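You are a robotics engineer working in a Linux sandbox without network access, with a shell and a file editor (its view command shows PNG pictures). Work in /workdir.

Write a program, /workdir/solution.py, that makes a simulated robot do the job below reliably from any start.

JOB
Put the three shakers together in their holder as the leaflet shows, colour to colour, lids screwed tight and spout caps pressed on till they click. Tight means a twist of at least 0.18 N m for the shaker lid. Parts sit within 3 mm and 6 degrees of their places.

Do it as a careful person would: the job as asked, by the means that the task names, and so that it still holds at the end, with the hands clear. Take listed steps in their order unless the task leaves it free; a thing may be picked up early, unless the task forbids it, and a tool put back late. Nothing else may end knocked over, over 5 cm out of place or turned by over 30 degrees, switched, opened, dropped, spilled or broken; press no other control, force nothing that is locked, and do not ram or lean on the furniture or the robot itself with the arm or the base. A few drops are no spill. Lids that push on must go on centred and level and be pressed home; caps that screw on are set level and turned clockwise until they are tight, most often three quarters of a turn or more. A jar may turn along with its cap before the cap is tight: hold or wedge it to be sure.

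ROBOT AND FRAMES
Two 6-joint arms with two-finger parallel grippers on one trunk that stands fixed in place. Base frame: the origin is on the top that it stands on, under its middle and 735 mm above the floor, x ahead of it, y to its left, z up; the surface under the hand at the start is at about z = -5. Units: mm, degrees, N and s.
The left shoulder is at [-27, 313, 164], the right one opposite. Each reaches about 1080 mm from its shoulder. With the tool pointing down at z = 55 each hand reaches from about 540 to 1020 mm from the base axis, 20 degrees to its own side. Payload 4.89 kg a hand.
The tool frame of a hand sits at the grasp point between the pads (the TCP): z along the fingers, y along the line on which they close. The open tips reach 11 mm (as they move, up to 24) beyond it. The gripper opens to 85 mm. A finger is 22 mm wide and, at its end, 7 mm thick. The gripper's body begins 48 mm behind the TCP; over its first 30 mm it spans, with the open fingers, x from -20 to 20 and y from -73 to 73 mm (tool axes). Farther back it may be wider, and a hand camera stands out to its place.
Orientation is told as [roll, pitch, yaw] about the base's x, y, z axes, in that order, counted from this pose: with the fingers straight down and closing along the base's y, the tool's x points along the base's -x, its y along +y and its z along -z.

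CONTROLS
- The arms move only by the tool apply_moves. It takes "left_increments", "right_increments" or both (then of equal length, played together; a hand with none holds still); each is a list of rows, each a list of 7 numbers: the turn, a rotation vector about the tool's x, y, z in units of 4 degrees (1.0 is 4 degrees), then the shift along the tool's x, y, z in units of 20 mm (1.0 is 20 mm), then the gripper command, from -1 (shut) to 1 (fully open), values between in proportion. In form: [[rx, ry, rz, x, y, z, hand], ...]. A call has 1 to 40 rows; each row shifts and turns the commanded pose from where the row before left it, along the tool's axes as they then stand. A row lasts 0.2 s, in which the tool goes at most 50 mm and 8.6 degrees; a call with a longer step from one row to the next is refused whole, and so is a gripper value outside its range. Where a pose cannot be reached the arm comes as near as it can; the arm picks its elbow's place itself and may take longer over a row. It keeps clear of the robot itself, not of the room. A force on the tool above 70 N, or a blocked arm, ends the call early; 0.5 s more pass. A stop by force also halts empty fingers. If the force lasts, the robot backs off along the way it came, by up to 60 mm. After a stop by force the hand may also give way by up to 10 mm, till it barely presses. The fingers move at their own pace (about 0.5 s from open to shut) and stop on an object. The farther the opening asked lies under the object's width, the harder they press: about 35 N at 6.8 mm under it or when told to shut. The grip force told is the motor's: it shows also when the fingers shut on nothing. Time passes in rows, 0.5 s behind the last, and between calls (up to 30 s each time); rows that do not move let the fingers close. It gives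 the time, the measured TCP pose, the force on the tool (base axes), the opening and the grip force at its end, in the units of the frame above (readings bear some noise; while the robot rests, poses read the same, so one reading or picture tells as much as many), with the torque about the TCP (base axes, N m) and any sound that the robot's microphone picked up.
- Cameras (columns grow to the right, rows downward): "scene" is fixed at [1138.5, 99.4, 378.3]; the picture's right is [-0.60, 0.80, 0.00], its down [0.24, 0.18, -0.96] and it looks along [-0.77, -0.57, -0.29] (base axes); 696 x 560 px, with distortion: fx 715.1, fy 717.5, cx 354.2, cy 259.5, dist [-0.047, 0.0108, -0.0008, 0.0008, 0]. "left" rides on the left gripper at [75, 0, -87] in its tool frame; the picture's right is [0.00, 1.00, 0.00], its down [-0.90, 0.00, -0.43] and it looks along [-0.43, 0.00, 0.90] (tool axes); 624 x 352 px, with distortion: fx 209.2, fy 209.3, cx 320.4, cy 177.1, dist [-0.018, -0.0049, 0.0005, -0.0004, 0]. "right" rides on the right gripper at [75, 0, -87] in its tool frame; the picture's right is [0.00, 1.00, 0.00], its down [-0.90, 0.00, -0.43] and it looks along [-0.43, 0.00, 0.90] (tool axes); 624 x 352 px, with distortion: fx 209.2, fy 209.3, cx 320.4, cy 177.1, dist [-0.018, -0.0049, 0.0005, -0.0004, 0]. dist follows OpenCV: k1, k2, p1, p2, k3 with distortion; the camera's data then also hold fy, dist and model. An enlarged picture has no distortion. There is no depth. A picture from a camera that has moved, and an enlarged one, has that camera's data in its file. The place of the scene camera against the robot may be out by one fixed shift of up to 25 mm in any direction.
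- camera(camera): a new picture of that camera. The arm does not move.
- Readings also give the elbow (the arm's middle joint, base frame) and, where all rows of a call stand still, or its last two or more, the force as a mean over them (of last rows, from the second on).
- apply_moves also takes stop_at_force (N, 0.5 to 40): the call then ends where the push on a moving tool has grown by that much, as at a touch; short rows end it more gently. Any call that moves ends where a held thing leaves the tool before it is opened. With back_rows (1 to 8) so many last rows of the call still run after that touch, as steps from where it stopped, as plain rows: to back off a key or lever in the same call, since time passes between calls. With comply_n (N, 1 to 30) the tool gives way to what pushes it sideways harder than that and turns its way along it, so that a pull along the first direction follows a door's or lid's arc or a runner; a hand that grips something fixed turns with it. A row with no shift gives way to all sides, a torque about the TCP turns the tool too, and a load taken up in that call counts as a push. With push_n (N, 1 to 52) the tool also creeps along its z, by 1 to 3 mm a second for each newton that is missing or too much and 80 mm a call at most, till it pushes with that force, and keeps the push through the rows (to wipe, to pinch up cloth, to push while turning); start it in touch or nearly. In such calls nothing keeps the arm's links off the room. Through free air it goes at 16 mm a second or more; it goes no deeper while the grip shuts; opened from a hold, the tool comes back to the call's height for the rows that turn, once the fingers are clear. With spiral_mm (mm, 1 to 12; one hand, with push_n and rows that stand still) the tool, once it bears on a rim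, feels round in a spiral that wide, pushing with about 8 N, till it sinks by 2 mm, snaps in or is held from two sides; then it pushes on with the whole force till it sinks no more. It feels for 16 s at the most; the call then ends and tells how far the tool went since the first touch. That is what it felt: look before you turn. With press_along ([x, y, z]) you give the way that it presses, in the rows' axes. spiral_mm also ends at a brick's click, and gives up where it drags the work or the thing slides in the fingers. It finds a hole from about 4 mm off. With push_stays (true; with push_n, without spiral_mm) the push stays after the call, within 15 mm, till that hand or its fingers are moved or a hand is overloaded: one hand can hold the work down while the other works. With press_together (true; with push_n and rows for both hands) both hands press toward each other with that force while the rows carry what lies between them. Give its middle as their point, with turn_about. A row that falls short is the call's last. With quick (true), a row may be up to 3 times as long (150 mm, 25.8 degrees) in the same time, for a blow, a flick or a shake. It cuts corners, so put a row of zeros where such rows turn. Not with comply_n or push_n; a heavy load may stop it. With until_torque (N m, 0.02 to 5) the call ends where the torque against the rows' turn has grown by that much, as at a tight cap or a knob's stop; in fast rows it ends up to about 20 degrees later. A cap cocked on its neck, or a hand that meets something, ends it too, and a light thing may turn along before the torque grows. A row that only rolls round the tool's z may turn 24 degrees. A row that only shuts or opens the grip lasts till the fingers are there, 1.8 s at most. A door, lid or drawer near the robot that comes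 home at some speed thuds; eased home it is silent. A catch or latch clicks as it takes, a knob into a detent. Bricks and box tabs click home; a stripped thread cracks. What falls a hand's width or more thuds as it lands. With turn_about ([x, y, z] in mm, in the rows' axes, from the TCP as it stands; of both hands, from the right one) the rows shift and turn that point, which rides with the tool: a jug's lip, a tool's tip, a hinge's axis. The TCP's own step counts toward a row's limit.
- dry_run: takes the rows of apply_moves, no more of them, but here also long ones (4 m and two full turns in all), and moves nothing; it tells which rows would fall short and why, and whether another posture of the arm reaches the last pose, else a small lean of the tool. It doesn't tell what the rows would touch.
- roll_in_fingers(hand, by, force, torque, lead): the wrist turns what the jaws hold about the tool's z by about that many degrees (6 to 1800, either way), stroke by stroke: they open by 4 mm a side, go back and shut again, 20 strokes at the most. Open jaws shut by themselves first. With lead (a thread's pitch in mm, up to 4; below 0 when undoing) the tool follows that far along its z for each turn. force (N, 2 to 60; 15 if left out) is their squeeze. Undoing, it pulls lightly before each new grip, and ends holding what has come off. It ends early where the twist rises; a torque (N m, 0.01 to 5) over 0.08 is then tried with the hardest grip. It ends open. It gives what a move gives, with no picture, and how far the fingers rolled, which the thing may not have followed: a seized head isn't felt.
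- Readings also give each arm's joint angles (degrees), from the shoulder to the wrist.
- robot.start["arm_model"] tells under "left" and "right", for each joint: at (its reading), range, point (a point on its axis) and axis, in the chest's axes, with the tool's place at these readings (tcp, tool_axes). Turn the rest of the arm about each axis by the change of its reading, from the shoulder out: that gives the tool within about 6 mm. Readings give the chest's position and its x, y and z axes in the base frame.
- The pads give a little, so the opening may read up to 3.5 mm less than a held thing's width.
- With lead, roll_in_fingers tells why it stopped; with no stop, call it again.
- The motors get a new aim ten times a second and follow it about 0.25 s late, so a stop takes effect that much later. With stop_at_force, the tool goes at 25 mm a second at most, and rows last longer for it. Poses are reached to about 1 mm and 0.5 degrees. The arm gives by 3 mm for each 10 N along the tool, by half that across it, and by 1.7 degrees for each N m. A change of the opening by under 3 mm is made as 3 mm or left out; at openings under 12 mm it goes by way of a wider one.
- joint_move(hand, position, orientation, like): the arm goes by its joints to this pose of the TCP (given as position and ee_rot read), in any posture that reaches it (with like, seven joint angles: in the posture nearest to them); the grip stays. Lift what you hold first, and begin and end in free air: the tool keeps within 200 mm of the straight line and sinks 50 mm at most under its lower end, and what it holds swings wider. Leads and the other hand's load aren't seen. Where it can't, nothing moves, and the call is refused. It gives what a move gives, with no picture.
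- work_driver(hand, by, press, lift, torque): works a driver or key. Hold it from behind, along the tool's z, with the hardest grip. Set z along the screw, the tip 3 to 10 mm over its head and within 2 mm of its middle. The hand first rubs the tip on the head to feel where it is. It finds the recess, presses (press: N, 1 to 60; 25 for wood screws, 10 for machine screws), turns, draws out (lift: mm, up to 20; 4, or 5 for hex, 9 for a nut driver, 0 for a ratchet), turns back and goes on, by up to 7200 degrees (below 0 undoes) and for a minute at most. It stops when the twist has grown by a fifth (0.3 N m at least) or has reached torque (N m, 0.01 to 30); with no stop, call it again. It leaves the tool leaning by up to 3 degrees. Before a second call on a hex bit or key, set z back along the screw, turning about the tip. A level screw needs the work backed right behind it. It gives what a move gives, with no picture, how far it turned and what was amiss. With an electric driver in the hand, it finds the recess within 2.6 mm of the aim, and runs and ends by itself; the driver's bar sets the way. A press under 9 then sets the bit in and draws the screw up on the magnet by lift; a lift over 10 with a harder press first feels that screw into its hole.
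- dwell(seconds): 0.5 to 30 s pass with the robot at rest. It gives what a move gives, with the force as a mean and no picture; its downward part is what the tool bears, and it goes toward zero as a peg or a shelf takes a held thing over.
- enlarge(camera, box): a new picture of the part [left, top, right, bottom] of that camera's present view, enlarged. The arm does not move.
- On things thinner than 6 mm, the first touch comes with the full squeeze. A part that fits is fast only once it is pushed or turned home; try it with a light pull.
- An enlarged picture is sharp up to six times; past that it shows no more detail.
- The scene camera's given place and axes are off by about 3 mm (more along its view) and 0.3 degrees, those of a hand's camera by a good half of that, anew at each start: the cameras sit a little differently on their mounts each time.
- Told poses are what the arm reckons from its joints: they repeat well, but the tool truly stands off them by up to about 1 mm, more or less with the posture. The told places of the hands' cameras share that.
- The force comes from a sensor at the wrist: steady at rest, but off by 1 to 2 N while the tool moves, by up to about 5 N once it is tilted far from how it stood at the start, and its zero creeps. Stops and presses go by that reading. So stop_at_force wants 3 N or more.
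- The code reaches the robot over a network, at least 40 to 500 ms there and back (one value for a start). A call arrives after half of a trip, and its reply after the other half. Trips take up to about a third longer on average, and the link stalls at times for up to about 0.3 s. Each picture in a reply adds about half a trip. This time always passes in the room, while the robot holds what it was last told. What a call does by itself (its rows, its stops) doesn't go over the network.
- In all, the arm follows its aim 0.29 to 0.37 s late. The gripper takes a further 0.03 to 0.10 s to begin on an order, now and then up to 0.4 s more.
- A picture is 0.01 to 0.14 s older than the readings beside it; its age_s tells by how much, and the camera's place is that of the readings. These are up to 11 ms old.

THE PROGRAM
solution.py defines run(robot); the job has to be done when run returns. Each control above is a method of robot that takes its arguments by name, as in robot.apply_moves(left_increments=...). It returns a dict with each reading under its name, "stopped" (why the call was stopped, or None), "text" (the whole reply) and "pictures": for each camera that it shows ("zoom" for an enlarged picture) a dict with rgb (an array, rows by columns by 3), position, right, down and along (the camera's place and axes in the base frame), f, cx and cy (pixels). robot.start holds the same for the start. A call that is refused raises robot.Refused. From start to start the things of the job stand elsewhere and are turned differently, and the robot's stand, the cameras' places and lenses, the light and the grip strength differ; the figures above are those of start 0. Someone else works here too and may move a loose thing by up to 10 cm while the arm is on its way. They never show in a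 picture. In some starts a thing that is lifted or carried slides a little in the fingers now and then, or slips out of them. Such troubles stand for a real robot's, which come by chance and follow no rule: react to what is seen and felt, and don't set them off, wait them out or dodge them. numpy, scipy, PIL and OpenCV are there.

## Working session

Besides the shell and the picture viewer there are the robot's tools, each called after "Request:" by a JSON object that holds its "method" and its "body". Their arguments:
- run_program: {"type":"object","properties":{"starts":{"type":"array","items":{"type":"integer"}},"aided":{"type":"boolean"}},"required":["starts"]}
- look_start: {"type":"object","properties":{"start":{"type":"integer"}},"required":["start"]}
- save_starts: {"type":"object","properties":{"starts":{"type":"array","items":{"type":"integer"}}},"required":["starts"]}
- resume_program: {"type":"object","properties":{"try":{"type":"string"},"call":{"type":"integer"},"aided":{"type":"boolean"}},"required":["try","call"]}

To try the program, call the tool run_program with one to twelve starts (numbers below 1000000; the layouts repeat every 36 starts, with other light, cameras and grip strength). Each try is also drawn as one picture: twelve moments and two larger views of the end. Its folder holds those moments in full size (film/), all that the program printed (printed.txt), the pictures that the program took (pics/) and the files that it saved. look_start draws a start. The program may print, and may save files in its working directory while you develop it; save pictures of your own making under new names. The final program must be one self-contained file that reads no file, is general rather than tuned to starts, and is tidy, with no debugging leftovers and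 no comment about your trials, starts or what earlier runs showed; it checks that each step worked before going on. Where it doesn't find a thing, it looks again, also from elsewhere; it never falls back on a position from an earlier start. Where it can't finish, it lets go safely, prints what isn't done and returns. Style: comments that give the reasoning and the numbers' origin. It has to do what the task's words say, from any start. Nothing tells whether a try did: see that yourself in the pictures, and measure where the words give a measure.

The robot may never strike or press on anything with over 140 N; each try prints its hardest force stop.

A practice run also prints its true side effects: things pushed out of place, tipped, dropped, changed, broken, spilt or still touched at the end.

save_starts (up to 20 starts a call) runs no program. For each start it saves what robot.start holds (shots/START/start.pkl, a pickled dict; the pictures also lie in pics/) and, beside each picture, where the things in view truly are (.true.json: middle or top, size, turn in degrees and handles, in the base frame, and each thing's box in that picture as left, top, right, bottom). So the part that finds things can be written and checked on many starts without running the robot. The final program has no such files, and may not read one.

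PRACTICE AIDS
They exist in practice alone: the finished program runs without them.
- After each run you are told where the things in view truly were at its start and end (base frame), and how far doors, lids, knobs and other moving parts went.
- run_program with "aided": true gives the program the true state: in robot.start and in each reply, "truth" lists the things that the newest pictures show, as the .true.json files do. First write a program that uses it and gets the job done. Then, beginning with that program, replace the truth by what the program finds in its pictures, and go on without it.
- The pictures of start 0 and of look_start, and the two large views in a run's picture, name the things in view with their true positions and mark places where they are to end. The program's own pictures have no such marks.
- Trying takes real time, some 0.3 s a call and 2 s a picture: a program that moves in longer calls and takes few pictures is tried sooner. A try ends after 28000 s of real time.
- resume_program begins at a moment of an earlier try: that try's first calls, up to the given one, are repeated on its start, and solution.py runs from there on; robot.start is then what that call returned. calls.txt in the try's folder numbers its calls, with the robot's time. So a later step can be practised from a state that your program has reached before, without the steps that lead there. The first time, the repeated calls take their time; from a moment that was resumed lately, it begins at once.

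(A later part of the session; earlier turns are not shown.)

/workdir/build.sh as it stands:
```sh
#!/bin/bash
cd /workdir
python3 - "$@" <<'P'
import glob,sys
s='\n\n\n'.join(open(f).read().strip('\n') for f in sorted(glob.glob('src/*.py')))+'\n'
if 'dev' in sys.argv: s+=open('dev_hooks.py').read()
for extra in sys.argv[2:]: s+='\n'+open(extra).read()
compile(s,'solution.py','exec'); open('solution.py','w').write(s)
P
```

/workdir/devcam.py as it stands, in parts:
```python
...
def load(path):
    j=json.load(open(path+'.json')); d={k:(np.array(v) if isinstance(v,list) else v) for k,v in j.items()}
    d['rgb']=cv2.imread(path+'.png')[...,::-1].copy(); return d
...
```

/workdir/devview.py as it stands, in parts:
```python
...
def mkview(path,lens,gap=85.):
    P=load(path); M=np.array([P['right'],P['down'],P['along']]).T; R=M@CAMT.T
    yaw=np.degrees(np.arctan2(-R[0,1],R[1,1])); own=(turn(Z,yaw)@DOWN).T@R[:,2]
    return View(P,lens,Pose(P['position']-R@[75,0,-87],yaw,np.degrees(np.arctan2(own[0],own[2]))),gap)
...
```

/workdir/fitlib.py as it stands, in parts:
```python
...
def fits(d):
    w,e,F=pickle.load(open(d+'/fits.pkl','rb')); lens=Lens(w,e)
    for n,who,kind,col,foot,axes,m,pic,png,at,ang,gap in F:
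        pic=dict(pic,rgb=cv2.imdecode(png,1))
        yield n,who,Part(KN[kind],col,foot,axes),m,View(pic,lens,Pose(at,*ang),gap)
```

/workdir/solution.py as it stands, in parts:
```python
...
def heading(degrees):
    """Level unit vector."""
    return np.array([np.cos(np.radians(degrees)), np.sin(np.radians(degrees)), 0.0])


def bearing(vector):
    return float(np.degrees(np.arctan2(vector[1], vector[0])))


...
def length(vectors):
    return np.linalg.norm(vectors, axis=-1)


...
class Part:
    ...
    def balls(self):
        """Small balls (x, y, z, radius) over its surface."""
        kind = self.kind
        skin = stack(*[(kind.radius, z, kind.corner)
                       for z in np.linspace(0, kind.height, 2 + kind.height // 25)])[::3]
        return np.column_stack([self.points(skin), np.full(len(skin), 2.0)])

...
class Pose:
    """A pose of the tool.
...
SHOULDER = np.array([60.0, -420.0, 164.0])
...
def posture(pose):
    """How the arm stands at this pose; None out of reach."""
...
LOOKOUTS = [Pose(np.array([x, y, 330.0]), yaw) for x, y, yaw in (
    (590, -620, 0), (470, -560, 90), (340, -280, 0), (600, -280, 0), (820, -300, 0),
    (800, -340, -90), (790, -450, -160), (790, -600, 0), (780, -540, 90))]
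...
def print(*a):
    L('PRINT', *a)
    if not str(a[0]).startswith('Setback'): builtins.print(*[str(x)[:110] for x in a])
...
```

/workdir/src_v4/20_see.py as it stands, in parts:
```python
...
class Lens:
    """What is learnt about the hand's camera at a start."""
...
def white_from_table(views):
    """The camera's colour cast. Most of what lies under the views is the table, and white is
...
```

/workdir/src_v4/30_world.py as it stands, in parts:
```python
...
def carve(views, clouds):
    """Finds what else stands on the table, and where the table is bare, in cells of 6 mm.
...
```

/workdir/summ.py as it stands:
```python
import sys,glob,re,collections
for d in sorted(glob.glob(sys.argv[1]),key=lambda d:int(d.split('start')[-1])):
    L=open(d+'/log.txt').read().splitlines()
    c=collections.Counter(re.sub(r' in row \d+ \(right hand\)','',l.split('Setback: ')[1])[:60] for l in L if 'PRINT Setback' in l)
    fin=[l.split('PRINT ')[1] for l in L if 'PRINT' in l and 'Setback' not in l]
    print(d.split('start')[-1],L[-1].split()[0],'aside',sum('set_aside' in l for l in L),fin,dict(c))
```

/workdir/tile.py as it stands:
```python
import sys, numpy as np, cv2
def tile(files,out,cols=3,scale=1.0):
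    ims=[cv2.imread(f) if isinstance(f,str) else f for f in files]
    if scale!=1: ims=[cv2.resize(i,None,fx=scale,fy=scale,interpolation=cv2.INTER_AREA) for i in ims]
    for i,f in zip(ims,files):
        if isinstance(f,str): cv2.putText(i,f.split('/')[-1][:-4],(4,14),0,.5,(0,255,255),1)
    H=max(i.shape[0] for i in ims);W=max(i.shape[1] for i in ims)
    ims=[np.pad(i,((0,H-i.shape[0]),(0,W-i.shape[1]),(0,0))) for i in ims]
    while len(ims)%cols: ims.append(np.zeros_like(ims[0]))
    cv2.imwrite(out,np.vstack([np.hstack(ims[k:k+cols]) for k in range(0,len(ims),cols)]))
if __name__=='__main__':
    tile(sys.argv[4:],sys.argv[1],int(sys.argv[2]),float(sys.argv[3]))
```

```bash
cd /workdir; python3 summ.py 'runs/026*' | cut -c1-330; grep -E "PRINT|DROP|^ *[0-9.]+ (set_aside|put_down|examine|drag)|chose|TRUE|dumped|dry" runs/026_start57/log.txt | grep -v stop_a | cut -c1-200 | head -50
```

```text
42 2430.2 aside 8 ['All three shakers are put together.'] {'dropped on purpose': 8, 'the green bottle is not where it was': 1}
44 1687.0 aside 3 ['All three shakers are put together.'] {'the white cage is not where it was': 1, 'dropped on purpose': 6}
45 1126.1 aside 3 ['All three shakers are put together.'] {'dropped on purpose': 3}
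46 1481.4 aside 3 ['All three shakers are put together.'] {'dropped on purpose': 5, 'a move was stopped: the held thing left the tool': 1}
47 1392.1 aside 2 ['All three shakers are put together.'] {'dropped on purpose': 6}
48 1358.5 aside 2 ['All three shakers are put together.'] {'dropped on purpose': 5}
49 1761.2 aside 2 ['All three shakers are put together.'] {'dropped on purpose': 7, 'the hand has no room there': 1}
51 1672.3 aside 2 ['All three shakers are put together.'] {'dropped on purpose': 5, 'a move was stopped: the arm was blocked (forearm on somethin': 1}
53 1474.6 aside 1 ['All three shakers are put together.'] {'dropped on purpose': 7}
57 2041.0 aside 10 ['Not done: red shaker: bottle, cage, lid, cap'] {'dropped on purpose': 5, 'the hand has no room there': 6, 'the green lid is not where it was': 1, 'a move was stopped: the held thing left the tool': 1}
 112.6   chose [ 287.8 -476.8   83.6] [-126.7    0.     0. ] 70 room 60.5 cost 0.3
 128.1   chose [ 602.5 -499.5   90.4] [-90.    0.1   0. ] 66 room 41.9 cost 0.3
 131.2 DROP red bottle foot [ 406.8 -485.7   77.6]
 132.5 PRINT Setback: dropped on purpose
 187.0 examine cap blue [ 273.1 -364.4    4.5]
 204.6   TRUE [273.0, -364.0, 5.0] tilt 0 err 0.7 0 cpu 0.8
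 204.6 examine bottle red [ 196.7 -328.3   55. ]
 225.6   TRUE [208.0, -356.0, 21.0] tilt 90 err 0.4 -0 cpu 1.5
 225.6   chose [ 309.  -283.3   83.6] [-106.2    0.     0. ] 70 room 58.0 cost 0.0
 244.7   chose [ 426.2 -498.7   89.4] [-90.    0.1   0. ] 66 room 40.9 cost 0.1
 267.4   chose [ 766.4 -631.4   85.2] [-59.1  10.    0. ] 70 room 24.7 cost 4.2
 282.9   chose [ 517.  -499.9   91.6] [ 0.  10.3  0. ] 66 room 42.2 cost 0.5
 306.6 set_aside red bottle
 306.6    dry choose 8  row 4, 5, 6, 7, 8 (row 4: the arm would meet the robot's body; short by 57.0 mm and 10.0 degrees; no clear posture reaches the last pose from
 306.6    dry choose 8  row 4, 5, 6, 7, 8 (row 4: the arm would meet the robot's body; short by 57.0 mm and 10.0 degrees; no clear posture reaches the last pose from
 306.6    dry choose 8  row 4, 5, 6, 7, 8 (row 4: the arm would meet the robot's body; short by 59.0 mm and 10.0 degrees; no clear posture reaches the last pose from
 306.6    dry choose 8  row 4, 5, 6, 7, 8 (row 4: the arm would meet the robot's body; short by 68.0 mm and 11.0 degrees; no clear posture reaches the last pose from
 306.6    dry choose 8  row 4, 5, 6, 7, 8 (row 4: the arm would meet the robot's body; short by 59.0 mm and 10.0 degrees; no clear posture reaches the last pose from
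 306.6    dry choose 8  row 4, 5, 6, 7, 8 (row 4: the arm would meet the robot's body; short by 68.0 mm and 11.0 degrees; no clear posture reaches the last pose from
 306.6    dry choose 8  row 4, 5, 6, 7, 8 (row 4: the arm would meet the robot's body; short by 42.0 mm and 6.0 degrees; no clear posture reaches the last pose from 
 306.6    dry choose 8  row 4, 5, 6, 7, 8 (row 4: the arm would meet the robot's body; short by 42.0 mm and 6.0 degrees; no clear posture reaches the last pose from 
 306.6    dry choose 8  row 4, 5, 6, 7, 8 (row 4: the arm would meet the robot's body; short by 44.0 mm and 7.0 degrees; no clear posture reaches the last pose from 
 306.6    dry choose 8  row 4, 5, 6, 7, 8 (row 4: the arm would meet the robot's body; short by 44.0 mm and 8.0 degrees; no clear posture reaches the last pose from 
 306.6    dry choose 8  row 4, 5, 6, 7, 8 (row 4: the arm would meet the robot's body; short by 44.0 mm and 7.0 degrees; no clear posture reaches the last pose from 
 306.6    dry choose 8  row 4, 5, 6, 7, 8 (row 4: the arm would meet the robot's body; short by 44.0 mm and 8.0 degrees; no clear posture reaches the last pose from 
 306.6    dry choose 8  row 4, 5, 6, 7, 8 (row 4: the arm would meet the robot's body; short by 29.0 mm and 5.0 degrees; no clear posture reaches the last pose from 
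 306.6    dry choose 8  row 4, 5, 6, 7, 8 (row 4: the arm would meet the robot's body; short by 30.0 mm and 5.0 degrees; no clear posture reaches the last pose from 
 306.6   dry: right hand would fall short: row 4, 5, 6, 7, 8 (row 4: the arm would meet the robot's body; short by 30.0 mm and 5.0 degrees; no clear posture reaches the last pose from here; it does wi
 306.6   dumped 45
 306.6 PRINT Setback: the hand has no room there
 367.4 examine bottle red [ 229. -381.   55.]
 384.8   TRUE [208.0, -356.0, 21.0] tilt 90 err 0.5 -0 cpu 1.4
 384.8 set_aside red bottle
 384.8    dry choose 8  row 4, 5, 6, 7, 8 (row 4: the arm would meet the robot's body; short by 53.0 mm and 9.0 degrees; no clear posture reaches the last pose from 
 384.8    dry choose 8  row 4, 5, 6, 7, 8 (row 4: the arm would meet the robot's body; short by 53.0 mm and 9.0 degrees; no clear posture reaches the last pose from 
 384.8    dry choose 8  row 4, 5, 6, 7, 8 (row 4: the arm would meet the robot's body; short by 54.0 mm and 9.0 degrees; no clear posture reaches the last pose from 
 384.8    dry choose 8  row 4, 5, 6, 7, 8 (row 4: the arm would meet the robot's body; short by 63.0 mm and 11.0 degrees; no clear posture reaches the last pose from
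 384.8    dry choose 8  row 4, 5, 6, 7, 8 (row 4: the arm would meet the robot's body; short by 54.0 mm and 9.0 degrees; no clear posture reaches the last pose from 
 384.8    dry choose 8  row 4, 5, 6, 7, 8 (row 4: the arm would meet the robot's body; short by 63.0 mm and 11.0 degrees; no clear posture reaches the last pose from
 384.8    dry choose 8  row 4, 5, 6, 7, 8 (row 4: the arm would meet the robot's body; short by 38.0 mm and 6.0 degrees; no clear posture reaches the last pose from 
 384.8    dry choose 8  row 4, 5, 6, 7, 8 (row 4: the arm would meet the robot's body; short by 38.0 mm and 6.0 degrees; no clear posture reaches the last pose from 
 384.8    dry choose 8  row 4, 5, 6, 7, 8 (row 4: the arm would meet the robot's body; short by 38.0 mm and 6.0 degrees; no clear posture reaches the last pose from 
 384.8    dry choose 8  row 4, 5, 6, 7, 8 (row 4: the arm would meet the robot's body; short by 38.0 mm and 7.0 degrees; no clear posture reaches the last pose from 
 384.8    dry choose 8  row 4, 5, 6, 7, 8 (row 4: the arm would meet the robot's body; short by 38.0 mm and 6.0 degrees; no clear posture reaches the last pose from 
 384.8    dry choose 8  row 4, 5, 6, 7, 8 (row 4: the arm would meet the robot's body; short by 38.0 mm and 7.0 degrees; no clear posture reaches the last pose from 
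 384.8    dry choose 8  row 4, 5, 6, 7, 8 (row 4: the arm would meet the robot's body; short by 25.0 mm and 4.0 degrees; no clear posture reaches the last pose from 
 384.8    dry choose 8  row 4, 5, 6, 7, 8 (row 4: the arm would meet the robot's body; short by 25.0 mm and 4.0 degrees; no clear posture reaches the last pose from 
 384.8   dry: right hand would fall short: row 4, 5, 6, 7, 8 (row 4: the arm would meet the robot's body; short by 25.0 mm and 4.0 degrees; no clear posture reaches the last pose from here; it does wi
 384.8   dumped 52
 384.8 PRINT Setback: the hand has no room there
```

```bash
cd /workdir && t=$(grep "arm was blocked" runs/026_start51/log.txt | head -1 | awk '{print $1}'); awk -v t=$t '$1>t-45 && $1<t+6' runs/026_start51/log.txt | cut -c1-230; grep -n "blocked" runs/026_start51/calls.txt | cut -c1-400; echo; t=$(grep "no room" runs/026_start49/log.txt | head -1 | awk '{print $1}'); awk -v t=$t '$1>t-40 && $1<t+120' runs/026_start49/log.txt | grep -v -E " mv |dry choose" | cut -c1-200
```

```text
 839.2 survey
 839.2 examine lid blue [ 662.5 -430.    12.5]
 857.3   TRUE [664.0, -430.0, 17.0] tilt 0 err 1.2 0 cpu 1.2
 857.3 find_fallen cap green
 857.3 examine cap green [ 186.  -286.7  130.5]
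 873.4     mv 22  [ 304.7 -305.1  328.4] [115.8   0.2   0.6] F [0.1, -0.5, -0.4] Tz 0.02 gap 85.3 stopped in row 8 : the arm was blocked (forearm on something outside) the right forearm leant on something, up to 84 N
 873.4 SETBACK in examine a move was stopped in row 8 (right hand): the arm was blocked (forearm on something outside)
 873.4 PRINT Setback: a move was stopped in row 8 (right hand): the arm was blocked (forearm on something outside)
 873.4 recover
 875.9     mv 1  [ 304.8 -305.1  328.4] [115.8   0.3   0.5] F [0.0, -0.2, -0.3] Tz 0.03 gap 85.3 
 875.9 check_shakers

 528.5   TRUE [662.0, -414.0, 17.0] tilt 45 err 1.2 0 cpu 1.0
 528.5 drag white cage
 528.5   chose [ 661.1 -413.2   57.8] [-90.   0.   0.] 0.0 room 8.1 cost 0.3
 549.2 examine cage white [ 622.5 -402.9   16.9]
 568.1   TRUE [663.0, -414.0, 17.0] tilt 44 err 1.0 0 cpu 0.9
 568.1 SETBACK in choose the hand has no room there
 568.1   dry: 
 568.1   dumped 85
 568.1 PRINT Setback: the hand has no room there
 568.1 recover
 571.4 check_shakers
 575.5   see[86] seen_in_seat white cage foot [ 702.9 -499.3  102.6] d [ 0.   0.3 -0.4] tilt 0.1 m 0.08
 575.5   see[87] seen_in_seat red bottle foot [ 702.4 -503.    -0. ] d [-0.1 -4.1 -1. ] tilt 1.4 m 0.93
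 575.5   see[88] seen_in_seat red bottle foot [ 702.7 -499.8    1. ] d [ 0.2 -0.9  0. ] tilt 0.0 m 0.88
 578.5   see[89] seen_in_seat green lid foot [ 614.7 -500.2  112.8] d [-0.1 -0.5  0.1] tilt 0.3 m 0.05
 578.5   see[90] seen_in_seat green lid foot [ 614.2 -494.7  104.6] d [-0.7  5.  -3.1] tilt 1.8 m 0.14
 578.5   see[91] seen_in_seat white cage foot [ 614.3 -500.9  102.6] d [-0.6 -1.2 -0.4] tilt 0.5 m 1.00
 578.5   see[92] seen_in_seat white cage foot [ 614.3 -500.6  103. ] d [-0.6 -0.9  0. ] tilt 0.0 m 1.00
 581.6   see[93] seen_in_seat white cage foot [ 525.8 -499.2  102.9] d [-1.2  0.4 -0.1] tilt 0.1 m 0.13
 581.6   see[94] seen_in_seat blue bottle foot [ 528.3 -503.9   -0.7] d [ 1.7 -4.7 -1.7] tilt 2.0 m 0.95
 581.6   see[95] seen_in_seat blue bottle foot [ 527.7 -499.2    1. ] d [1.1 0.1 0. ] tilt 0.0 m 0.87
 581.6   stacks [[True], [True, True], [True]]
 625.1 survey
 625.1 examine cage white [ 665. -415.   12.]
 641.2   TRUE [663.0, -414.0, 17.0] tilt 44 err 1.0 0 cpu 0.9
 641.2   loose 8 clutter 8630
 641.2    [ 549.6 -698.7  126.9] 13
 641.2 set_aside white cage
 641.2 pick white cage
 641.2 drag white cage
 641.2   chose [ 662.1 -413.7   57.6] [-90.   0.   0.] 0.0 room 7.2 cost 0.4
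 662.5 examine cage white [ 623.4 -403.4   16.9]
 681.4   TRUE [668.0, -414.0, 13.0] tilt 3 err 1.3 -3 cpu 0.9
 681.4 drag white cage
 681.4   chose [ 667.6 -413.3   52.8] [-90.   0.   0.] 0.0 room -0.0 cost 0.3
```

```bash
cd /workdir && grep -l -E "leant|blocked" runs/0*/log.txt runs/0*/printed.txt 2>/dev/null | head; awk '$0 ~ /8[5-7][0-9]\.[0-9]/' runs/026_start51/calls.txt | cut -c1-160 | head -20; head -3 runs/026_start51/calls.txt; ls runs/026_start51/film; ls runs/026_start51/pics | wc -l; ls runs/026_start51/pics | tail -3
```

```text
runs/026_start51/log.txt
486 851.5 s apply_moves
487 851.8 s enlarge
488 852.4 s dry_run
489 857.3 s apply_moves
490 857.7 s enlarge
491 859.5 s camera
492 860.4 s dry_run
493 869.3 s apply_moves
494 869.7 s enlarge
495 870.3 s dry_run
496 873.4 s apply_moves
497 874.7 s apply_moves
498 875.9 s apply_moves
499 876.3 s dry_run
1 0.2 s camera
2 2.6 s apply_moves
3 6.3 s apply_moves
00_0s.png
01_58s.png
02_90s.png
03_163s.png
04_260s.png
05_406s.png
06_565s.png
07_778s.png
08_964s.png
09_1195s.png
10_1399s.png
11_1672s.png
596
984_zoom.png
991_zoom.json
991_zoom.png
```

View /workdir/runs/026_start51/film.png

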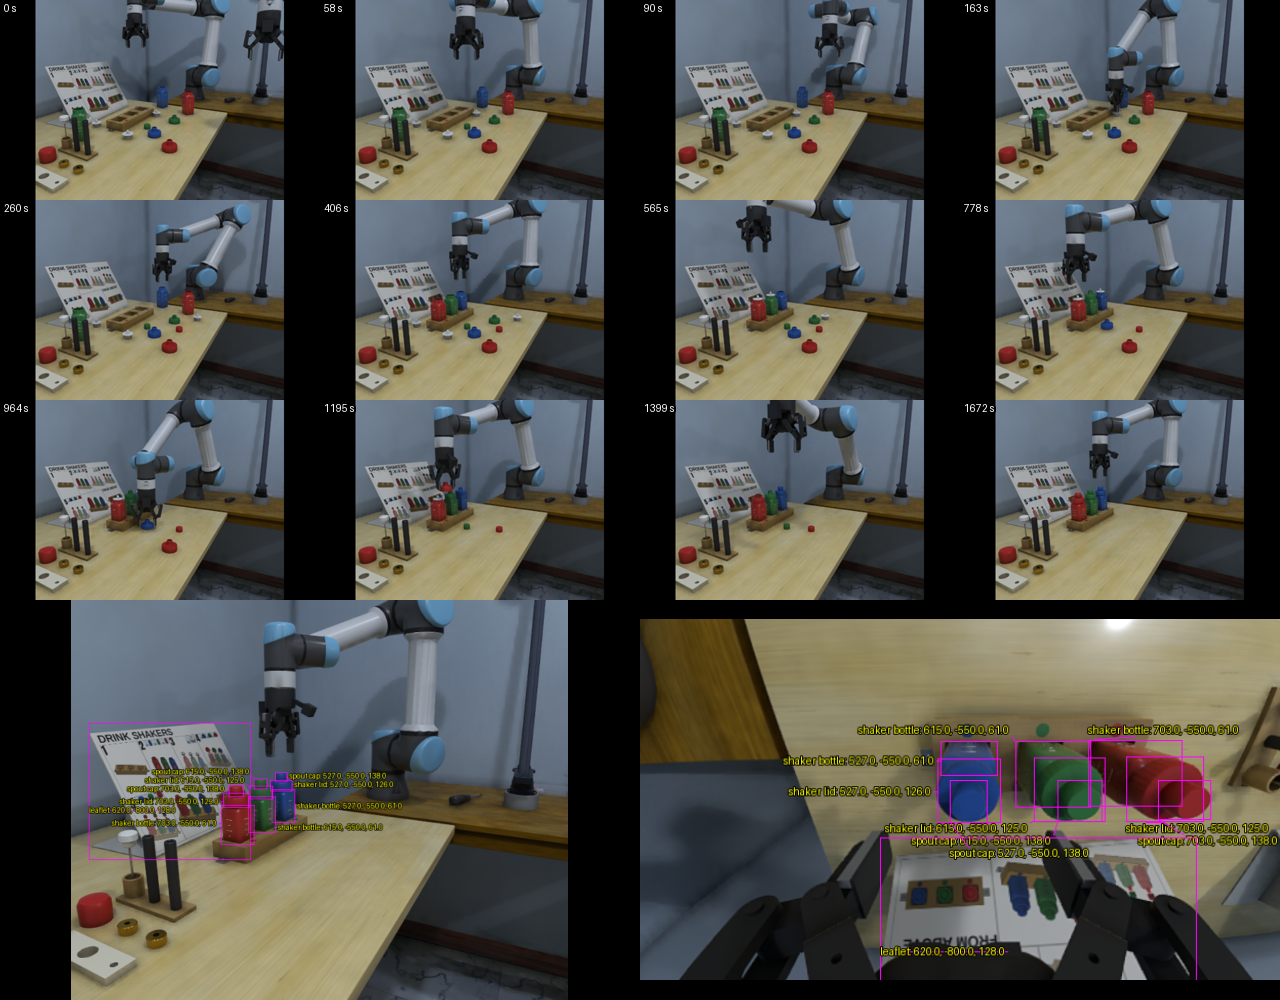

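```bash
cd /workdir && ./build.sh && cat > t14.py <<'E'
import numpy as np, pickle, glob, json
from solution import *
np.set_printoptions(precision=0, suppress=True)
def elbow(p):
    a = posture(p); return a.balls[0,:3], a.pan
print('stop', elbow(Pose(np.array([304.7,-305.1,328.4]),115.8)))
for p in LOOKOUTS: print(p.at, elbow(p))
for r in (230,260,290,320):
    for z in (20,165,200,300,330,380):
        p = Pose(SHOULDER*[1,1,0]+heading(25)*r+Z*z,0)
        if posture(p): print(r,z,elbow(p)[0], end=' | ')
    print()
print('start0', elbow(Pose(np.array([502.5,-553.4,255.6]),0)))
E
python3 t14.py; cat start0/pics/000_scene.json | head -c 600; ls shots | head -50 | tr '\n' ' '
```

```text
stop (array([-191., -400.,  506.]), np.float64(-4.562272459138292))
[ 590. -620.  330.] (array([ 108., -453.,  585.]), np.float64(-34.35733559406685))
[ 470. -560.  330.] (array([  -4., -372.,  581.]), np.float64(-36.86989764584402))
[ 340. -280.  330.] (array([-147., -424.,  535.]), np.float64(1.2213506863659944))
[ 600. -280.  330.] (array([ 110., -419.,  586.]), np.float64(0.6357184777082612))
[ 820. -300.  330.] (array([ 335., -425.,  488.]), np.float64(-1.0570480768518884))
[ 800. -340.  330.] (array([ 304., -438.,  511.]), np.float64(-4.201453691937327))
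[ 790. -450.  330.] (array([ 284., -471.,  522.]), np.float64(-12.921558360919498))
[ 790. -600.  330.] (array([ 291., -524.,  505.]), np.float64(-24.11772785142347))
[ 780. -540.  330.] (array([ 275., -498.,  522.]), np.float64(-20.04061085218641))
230 165 [-236. -364.  464.] | 230 200 [-239. -364.  460.] | 230 300 [-233. -365.  467.] | 230 330 [-227. -366.  473.] | 230 380 [-215. -368.  484.] | 
260 165 [-196. -393.  502.] | 260 200 [-204. -392.  496.] | 260 300 [-205. -392.  495.] | 260 330 [-201. -392.  498.] | 260 380 [-190. -394.  506.] | 
290 20 [  -7. -417.  584.] | 290 165 [-155. -411.  531.] | 290 200 [-166. -410.  524.] | 290 300 [-174. -410.  519.] | 290 330 [-171. -410.  520.] | 290 380 [-163. -410.  526.] | 
320 20 [  33. -420.  588.] | 320 165 [-114. -421.  552.] | 320 200 [-128. -421.  545.] | 320 300 [-141. -421.  538.] | 320 330 [-140. -421.  539.] | 320 380 [-133. -421.  543.] | 
start0 (array([  27., -398.,  587.]), np.float64(-33.63055912590933))
{"position": [1138.5, 99.4, 378.3], "right": [-0.5982, 0.8013, 0.0], "down": [0.2355, 0.1758, -0.9558], "along": [-0.7659, -0.5718, -0.2939], "f": 715.1, "cx": 354.2, "cy": 259.5, "fy": 717.5, "dist": [-0.047, 0.0108, -0.0008, 0.0008, 0], "model": "radial", "age_s": 0.073}0 1 10 11 12 13 14 15 16 17 18 19 2 20 21 22 23 24 25 26 27 28 29 3 30 31 32 33 34 35 4 5 6 7 8 9 
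```

View /workdir/start0/pics/000_scene.png

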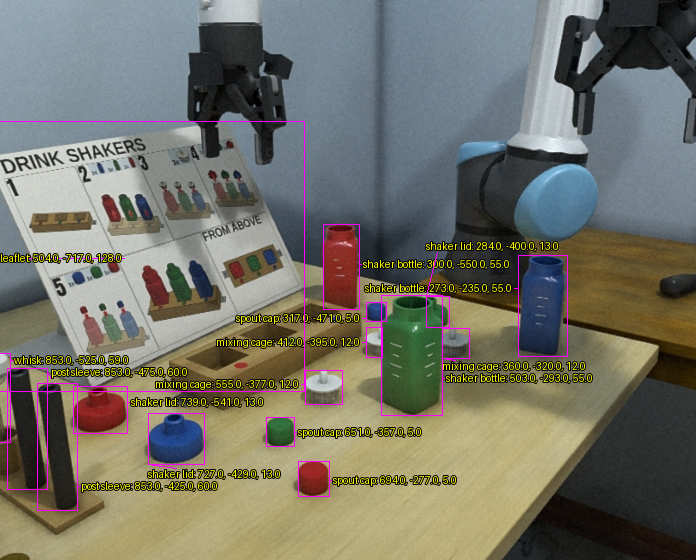

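```bash
cd /workdir && cat > t15.py <<'E'
import numpy as np, pickle, cv2
tiles=[]
for s in (0,3,7,10,15,21,26,30,33):
    st=pickle.load(open(f'shots/{s}/start.pkl','rb')); p=st['pictures']['scene']
    im=np.ascontiguousarray(np.asarray(p['rgb'])[...,::-1]).copy()
    A=np.array([p['right'],p['down'],p['along']]).T
    def pr(P):
        o=(np.array(P,float)-p['position'])@A; f=o[:,:2]/o[:,2:]; r2=(f**2).sum(1,keepdims=True)
        f=f*(1+p['dist'][0]*r2+p['dist'][1]*r2**2); return f*[p['f'],p['fy']]+[p['cx'],p['cy']]
    im=cv2.convertScaleAbs(im,alpha=1.5)
    for x,c in ((-200,(0,0,255)),(-250,(0,255,255)),(-300,(0,255,0))):
        for q in pr([[x,y,0] for y in range(-900,100,25)]): cv2.circle(im,(int(q[0]),int(q[1])),1,c,-1)
    t=im[130:330,330:696].copy(); cv2.putText(t,str(s),(5,15),0,.5,(255,255,255),1); tiles.append(t)
cv2.imwrite('view/wall.png',np.vstack([np.hstack(tiles[i:i+3]) for i in (0,3,6)]))
E
python3 t15.py
```

```text
(no output)
```

View /workdir/view/wall.png

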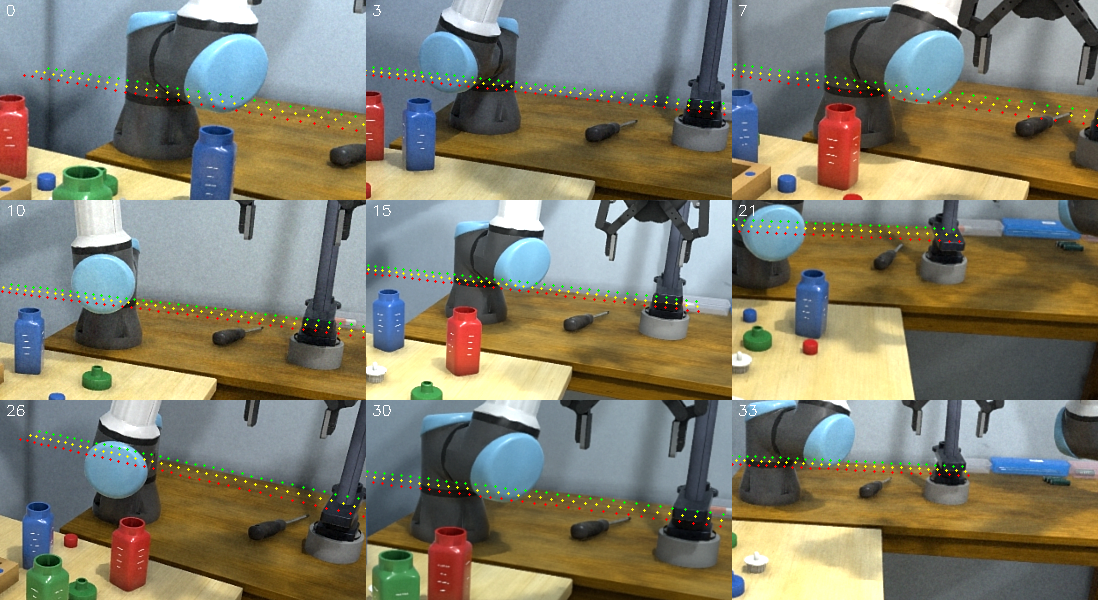

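```bash
cd /workdir && cat > t16.py <<'E'
import numpy as np, pickle, glob, json
from solution import *
np.set_printoptions(precision=0, suppress=True)
for d in sorted(glob.glob('runs/02[346]_start*')):
    try: fits = pickle.load(open(d+'/fits.pkl','rb'))[2]
    except Exception: continue
    r=[]
    for f in fits:
        p=Pose(f[9],*f[10]); a=posture(p)
        if a: r.append((a.balls[0,0],f[1],f[2],p.at,p.angles))
    r.sort(key=lambda x:x[0])
    if r[0][0]<-160: print(d[5:], [(round(x[0]),x[1],x[2],x[3],x[4]) for x in r[:2]])
E
python3 t16.py | sed 's/array//g' | cut -c1-220
```

```text
023_start100 [(-204, 'measure', 'lid', ([ 253., -330.,  165.]), ([15., 10., -0.])), (-174, '<genexpr>', 'lid', ([ 324., -300.,  299.]), ([-0.,  0.,  0.]))]
023_start82 [(-179, 'measure', 'lid', ([ 317., -342.,  166.]), ([-90.,   0.,   0.])), (-168, '<genexpr>', 'lid', ([ 339., -334.,  300.]), ([-0.,  0.,  0.]))]
023_start84 [(-216, 'measure', 'bottle', ([ 287., -355.,  165.]), ([-135.,    0.,   -0.])), (-216, 'measure', 'bottle', ([ 284., -355.,  146.]), ([-135.,   -0.,    0.]))]
023_start95 [(-175, '<genexpr>', 'bottle', ([ 319., -291.,  300.]), ([ 0., -0.,  0.])), (-175, '<genexpr>', 'bottle', ([ 319., -291.,  300.]), ([ 0., -0.,  0.]))]
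024_start104 [(-163, 'measure', 'lid', ([ 282., -400.,  165.]), ([-30.,  10.,  -0.])), (-156, '<genexpr>', 'lid', ([ 349., -393.,  300.]), ([0., 0., 0.]))]
024_start106 [(-169, 'measure', 'cap', ([ 278., -399.,  166.]), ([-15.,  10.,   0.])), (-167, '<genexpr>', 'cage', ([ 275., -227.,  300.]), ([0., 0., 0.]))]
024_start107 [(-171, '<genexpr>', 'cap', ([ 332., -319.,  299.]), ([-0.,  0.,  0.])), (-171, '<genexpr>', 'cap', ([ 332., -319.,  299.]), ([-0.,  0.,  0.]))]
024_start78 [(-171, '<genexpr>', 'cage', ([ 336., -333.,  299.]), ([-0.,  0.,  0.])), (-171, '<genexpr>', 'cage', ([ 336., -333.,  299.]), ([-0.,  0.,  0.]))]
024_start80 [(-162, '<genexpr>', 'bottle', ([ 347., -375.,  300.]), ([-0., -0.,  0.])), (-162, '<genexpr>', 'bottle', ([ 347., -375.,  300.]), ([-0., -0.,  0.]))]
024_start81 [(-167, 'measure', 'cage', ([ 294., -381.,  165.]), ([-60.,  10.,  -0.])), (-163, '<genexpr>', 'cage', ([ 345., -371.,  300.]), ([0., 0., 0.]))]
024_start89 [(-165, '<genexpr>', 'cage', ([ 342., -331.,  299.]), ([-0.,  0.,  0.])), (-165, '<genexpr>', 'cage', ([ 342., -331.,  299.]), ([-0.,  0.,  0.]))]
026_start42 [(-170, '<genexpr>', 'cage', ([ 336., -331.,  300.]), ([-0.,  0.,  0.])), (-170, '<genexpr>', 'cage', ([ 336., -331.,  300.]), ([-0.,  0.,  0.]))]
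026_start44 [(-163, '<genexpr>', 'bottle', ([ 347., -371.,  300.]), ([ 0., -0.,  0.])), (-163, '<genexpr>', 'bottle', ([ 347., -371.,  300.]), ([ 0., -0.,  0.]))]
026_start45 [(-176, 'measure', 'cage', ([ 291., -382.,  165.]), ([-75.,  10.,   0.])), (-172, 'measure', 'cage', ([ 294., -382.,  164.]), ([-75.,  10.,   0.]))]
026_start46 [(-178, 'measure', 'lid', ([ 318., -345.,  165.]), ([-90.,   0.,   0.])), (-171, '<genexpr>', 'lid', ([ 338., -338.,  298.]), ([-0., -0., -0.]))]
026_start48 [(-218, 'measure', 'bottle', ([ 286., -351.,  166.]), ([-135.,    0.,   -0.])), (-216, 'measure', 'bottle', ([ 284., -353.,  146.]), ([-135.,   -0.,    0.]))]
026_start53 [(-167, '<genexpr>', 'cage', ([ 340., -335.,  300.]), ([ 0.,  0., -0.])), (-167, '<genexpr>', 'cage', ([ 340., -335.,  300.]), ([ 0.,  0., -0.]))]
026_start57 [(-187, 'measure', 'cap', ([ 275., -362.,  165.]), ([30., 10.,  0.])), (-173, '<genexpr>', 'bottle', ([ 315., -281.,  300.]), ([ 0.,  0., -0.]))]
```

```bash
cd /workdir && ls runs/026_start51/pics | grep -E "^(5[01][0-9]|49[0-9])_.*json" | tr '\n' ' '; cat > t17.py <<'E'
import numpy as np, json, glob
from solution import *
np.set_printoptions(precision=0, suppress=True)
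for f in sorted(glob.glob('runs/026_start51/pics/*.json')):
    n=int(f.split('/')[-1].split('_')[0])
    if 505<=n<=530:
        j=json.load(open(f))
        if 'position' in j: print(f.split('/')[-1], np.array(j['position']), np.array(j['right']).round(2).tolist(), end=' ; ')
E
python3 t17.py | cut -c1-1500
```

```text
493_zoom.json 494_zoom.json 495_zoom.json 498_zoom.json 499_zoom.json 502_zoom.json 503_zoom.json 504_zoom.json 507_right.json 510_right.json 513_right.json 516_right.json 519_right.json 507_right.json [ 473. -685.  417.] [-1.0, 0.0, -0.0] ; 510_right.json [ 268. -330.  417.] [0.0, 1.0, -0.0] ; 513_right.json [ 527. -329.  418.] [0.0, 1.0, -0.0] ; 516_right.json [ 747. -349.  418.] [0.0, 1.0, -0.0] ; 519_right.json [ 803. -315.  417.] [1.0, 0.0, -0.0] ; 523_right.json [ 863. -474.  417.] [0.34, -0.94, 0.0] ; 526_right.json [ 717. -650.  417.] [0.0, 1.0, 0.0] ; 529_right.json [ 784. -664.  418.] [-1.0, -0.0, 0.0] ; 
```

```bash
cd /workdir && cat > t17.py <<'E'
import numpy as np, json, glob
from solution import *
np.set_printoptions(precision=0, suppress=True)
near=np.array([186.,-286.7,130.5])
for f in sorted(glob.glob('runs/026_start51/pics/*.json')):
    n=int(f.split('/')[-1].split('_')[0])
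    if 528<=n<=560:
        j=json.load(open(f))
        r=np.array(j['right']); yaw=bearing(r)-90; at=np.array(j['position'])+75*heading(yaw)-87*Z
        print(f.split('/')[-1][:5], at, round(yaw), end=' ; ')
print()
for side in bearing(near - SHOULDER) + np.array([95, -20, -135]):
    at = near + heading(side) * (75 - 200); spot=(at-SHOULDER)*[1,1,0]; spot*=np.clip(length(spot),290,780)/length(spot)
    print(side, SHOULDER*[1,1,0]+spot)
a=Pose(np.array([347.,-377,330]),141.6); b=Pose(np.array([134.,-140,330]),26.6)
E
python3 t17.py | cut -c1-1500
```

```text
529_r [ 784. -589.  331.] -270 ; 532_r [ 592. -669.  330.] 0 ; 535_z [ 670. -553.  213.] -266 ; 538_z [ 545. -385.  212.] -21 ; 541_z [ 753. -342.  212.] -136 ; 542_r [ 753. -342.  212.] -136 ; 546_z [ 341. -349.  331.] -218 ; 553_z [ 702. -548.  200.] -90 ; 554_z [ 702. -548.  200.] -90 ; 555_z [ 702. -548.  200.] -90 ; 558_z [ 614. -549.  202.] -90 ; 559_z [ 614. -549.  202.] -90 ; 
141.6126060250308 [ 341. -350.    0.]
26.612606025030807 [ 113. -135.    0.]
-88.3873939749692 [ 184. -158.    0.]
```

```bash
cd /workdir && cat > t15.py <<'E'
import numpy as np, pickle, cv2, json
T=json.load(open('truth.json'))
tiles=[]
for s in (0,8,10,15,21,26):
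    st=pickle.load(open(f'shots/{s}/start.pkl','rb')); p=st['pictures']['scene']
    im=np.ascontiguousarray(np.asarray(p['rgb'])[...,::-1]).copy()
    A=np.array([p['right'],p['down'],p['along']]).T
    def pr(P):
        o=(np.array(P,float)-p['position'])@A; f=o[:,:2]/o[:,2:]; r2=(f**2).sum(1,keepdims=True)
        f=f*(1+p['dist'][0]*r2+p['dist'][1]*r2**2); return f*[p['f'],p['fy']]+[p['cx'],p['cy']]
    im=cv2.convertScaleAbs(im,alpha=1.3)
    for y,c in ((-800,(0,0,255)),(-900,(0,255,255)),(-1000,(0,255,0))):
        for q in pr([[x,y,-5] for x in range(-250,1100,25)]+[[-260,y,z] for z in range(0,400,25)]): cv2.circle(im,(int(q[0]),int(q[1])),1,c,-1)
    t=im[60:400,0:440].copy(); cv2.putText(t,str(s),(5,15),0,.5,(255,255,255),1); tiles.append(t)
cv2.imwrite('view/wall.png',np.vstack([np.hstack(tiles[i:i+3]) for i in (0,3)]))
E
python3 t15.py; cat devview.py | head -30
```

```text
import glob, json, numpy as np, cv2
from devcam import load
from tile import tile
src=''.join(open(f).read() for f in sorted(glob.glob('/workdir/src/*.py')))
exec(compile(src,'solution_all','exec'),globals())
CAMT=np.array([[0,1,0],[-.9026,0,-.4305],[-.4305,0,.9026]]).T
def mkview(path,lens,gap=85.):
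    P=load(path); M=np.array([P['right'],P['down'],P['along']]).T; R=M@CAMT.T
    yaw=np.degrees(np.arctan2(-R[0,1],R[1,1])); own=(turn(Z,yaw)@DOWN).T@R[:,2]
    return View(P,lens,Pose(P['position']-R@[75,0,-87],yaw,np.degrees(np.arctan2(own[0],own[2]))),gap)
def overlay(view,parts,txt='',hand=True,gain=1):
    im=np.clip(np.asarray(view.picture['rgb'])[...,::-1].astype(float)*gain,0,255).astype(np.uint8).copy()
    if hand:
        cs,_=cv2.findContours((view.clear<.5).astype(np.uint8),cv2.RETR_LIST,cv2.CHAIN_APPROX_SIMPLE); cv2.drawContours(im,cs,-1,(255,128,0),1)
    for p in parts:
        own,n,o=outline(view,p)
        for q,oo in zip(view.project(p.points(own)),o):
            if np.all(np.abs(q)<5000): cv2.circle(im,(int(q[0]*16),int(q[1]*16)),10,(0,255,255) if oo else (255,0,255),-1,shift=4)
    cv2.putText(im,txt,(4,im.shape[0]-6),0,.5,(0,0,0),3);cv2.putText(im,txt,(4,im.shape[0]-6),0,.5,(255,255,255),1)
    return im
```

View /workdir/view/wall.png

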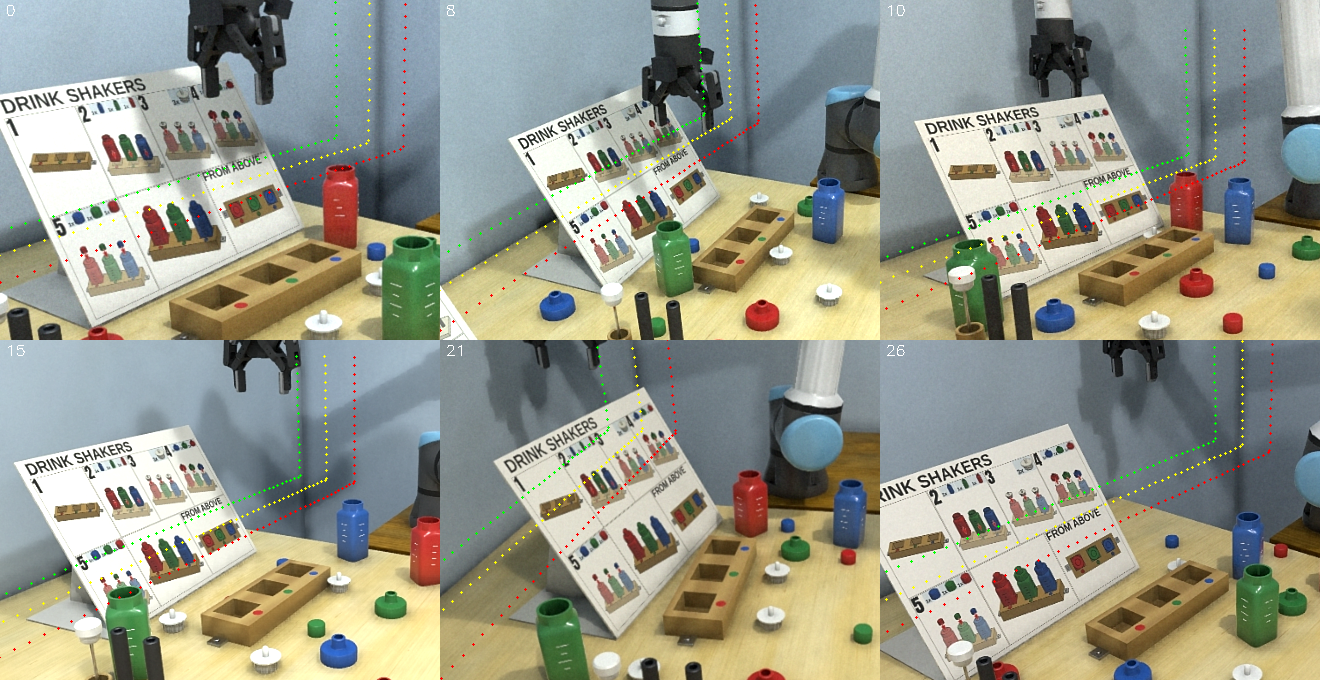

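```bash
cd /workdir && cat > t18.py <<'E'
from devview import *
for d in sorted(glob.glob('runs/02[346]_start*'))[::2]:
    lens=Lens(); fs=sorted(glob.glob(d+'/pics/*_right.png'),key=lambda f:int(f.split('/')[-1].split('_')[0]))
    fs=[f for f in fs if abs(json.load(open(f[:-3]+'json'))['position'][2]-417)<4][:9]
    views=[mkview(f[:-4] if False else f,lens) for f in fs]
    lens.white=white_from_table(views)
    _,bare=carve(views,[])
    print(d[9:], int(d.split('start')[1])%36, bare[:,1].min(), bare[:,0].min(), bare[:,1].max(), np.percentile(bare[:,1],1), end=' | ')
E
python3 t18.py 2>&1 | tail -5
```

```text
    P=load(path); M=np.array([P['right'],P['down'],P['along']]).T; R=M@CAMT.T
  File "/workdir/devcam.py", line 3, in load
    j=json.load(open(path+'.json')); d={k:(np.array(v) if isinstance(v,list) else v) for k,v in j.items()}
                ~~~~^^^^^^^^^^^^^^
FileNotFoundError: [Errno 2] No such file or directory: 'runs/023_start100/pics/005_right.png.json'
```

```bash
cd /workdir && sed -i 's/f\[:-4\] if False else f/f[:-4]/' t18.py && python3 t18.py 2>&1 | tail -5
```

```text
start100 28 -754.0 180.0 -118.0 -676.0 | start102 30 -982.0 180.0 -166.0 -964.0 | start74 2 -988.0 228.0 -160.0 -964.0 | start82 10 -682.0 0.0 -154.0 -658.0 | start84 12 -934.0 228.0 -112.0 -922.0 | start98 26 -826.0 228.0 -112.0 -748.0 | start104 32 -928.0 0.0 -112.0 -904.0 | start106 34 -934.0 174.0 -106.0 -916.0 | start78 6 -928.0 0.0 -4.0 -910.0 | start81 9 -928.0 0.0 -112.0 -910.0 | start87 15 -976.0 222.0 -160.0 -946.0 | start92 20 -982.0 0.0 -142.0 -952.0 | start42 6 -934.0 276.0 -112.0 -922.0 | start45 9 -934.0 228.0 -112.0 -916.0 | start47 11 -922.0 0.0 -112.0 -892.0 | start49 13 -928.0 276.0 -112.0 -910.0 | start53 17 -940.0 276.0 -112.0 -916.0 | 
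```

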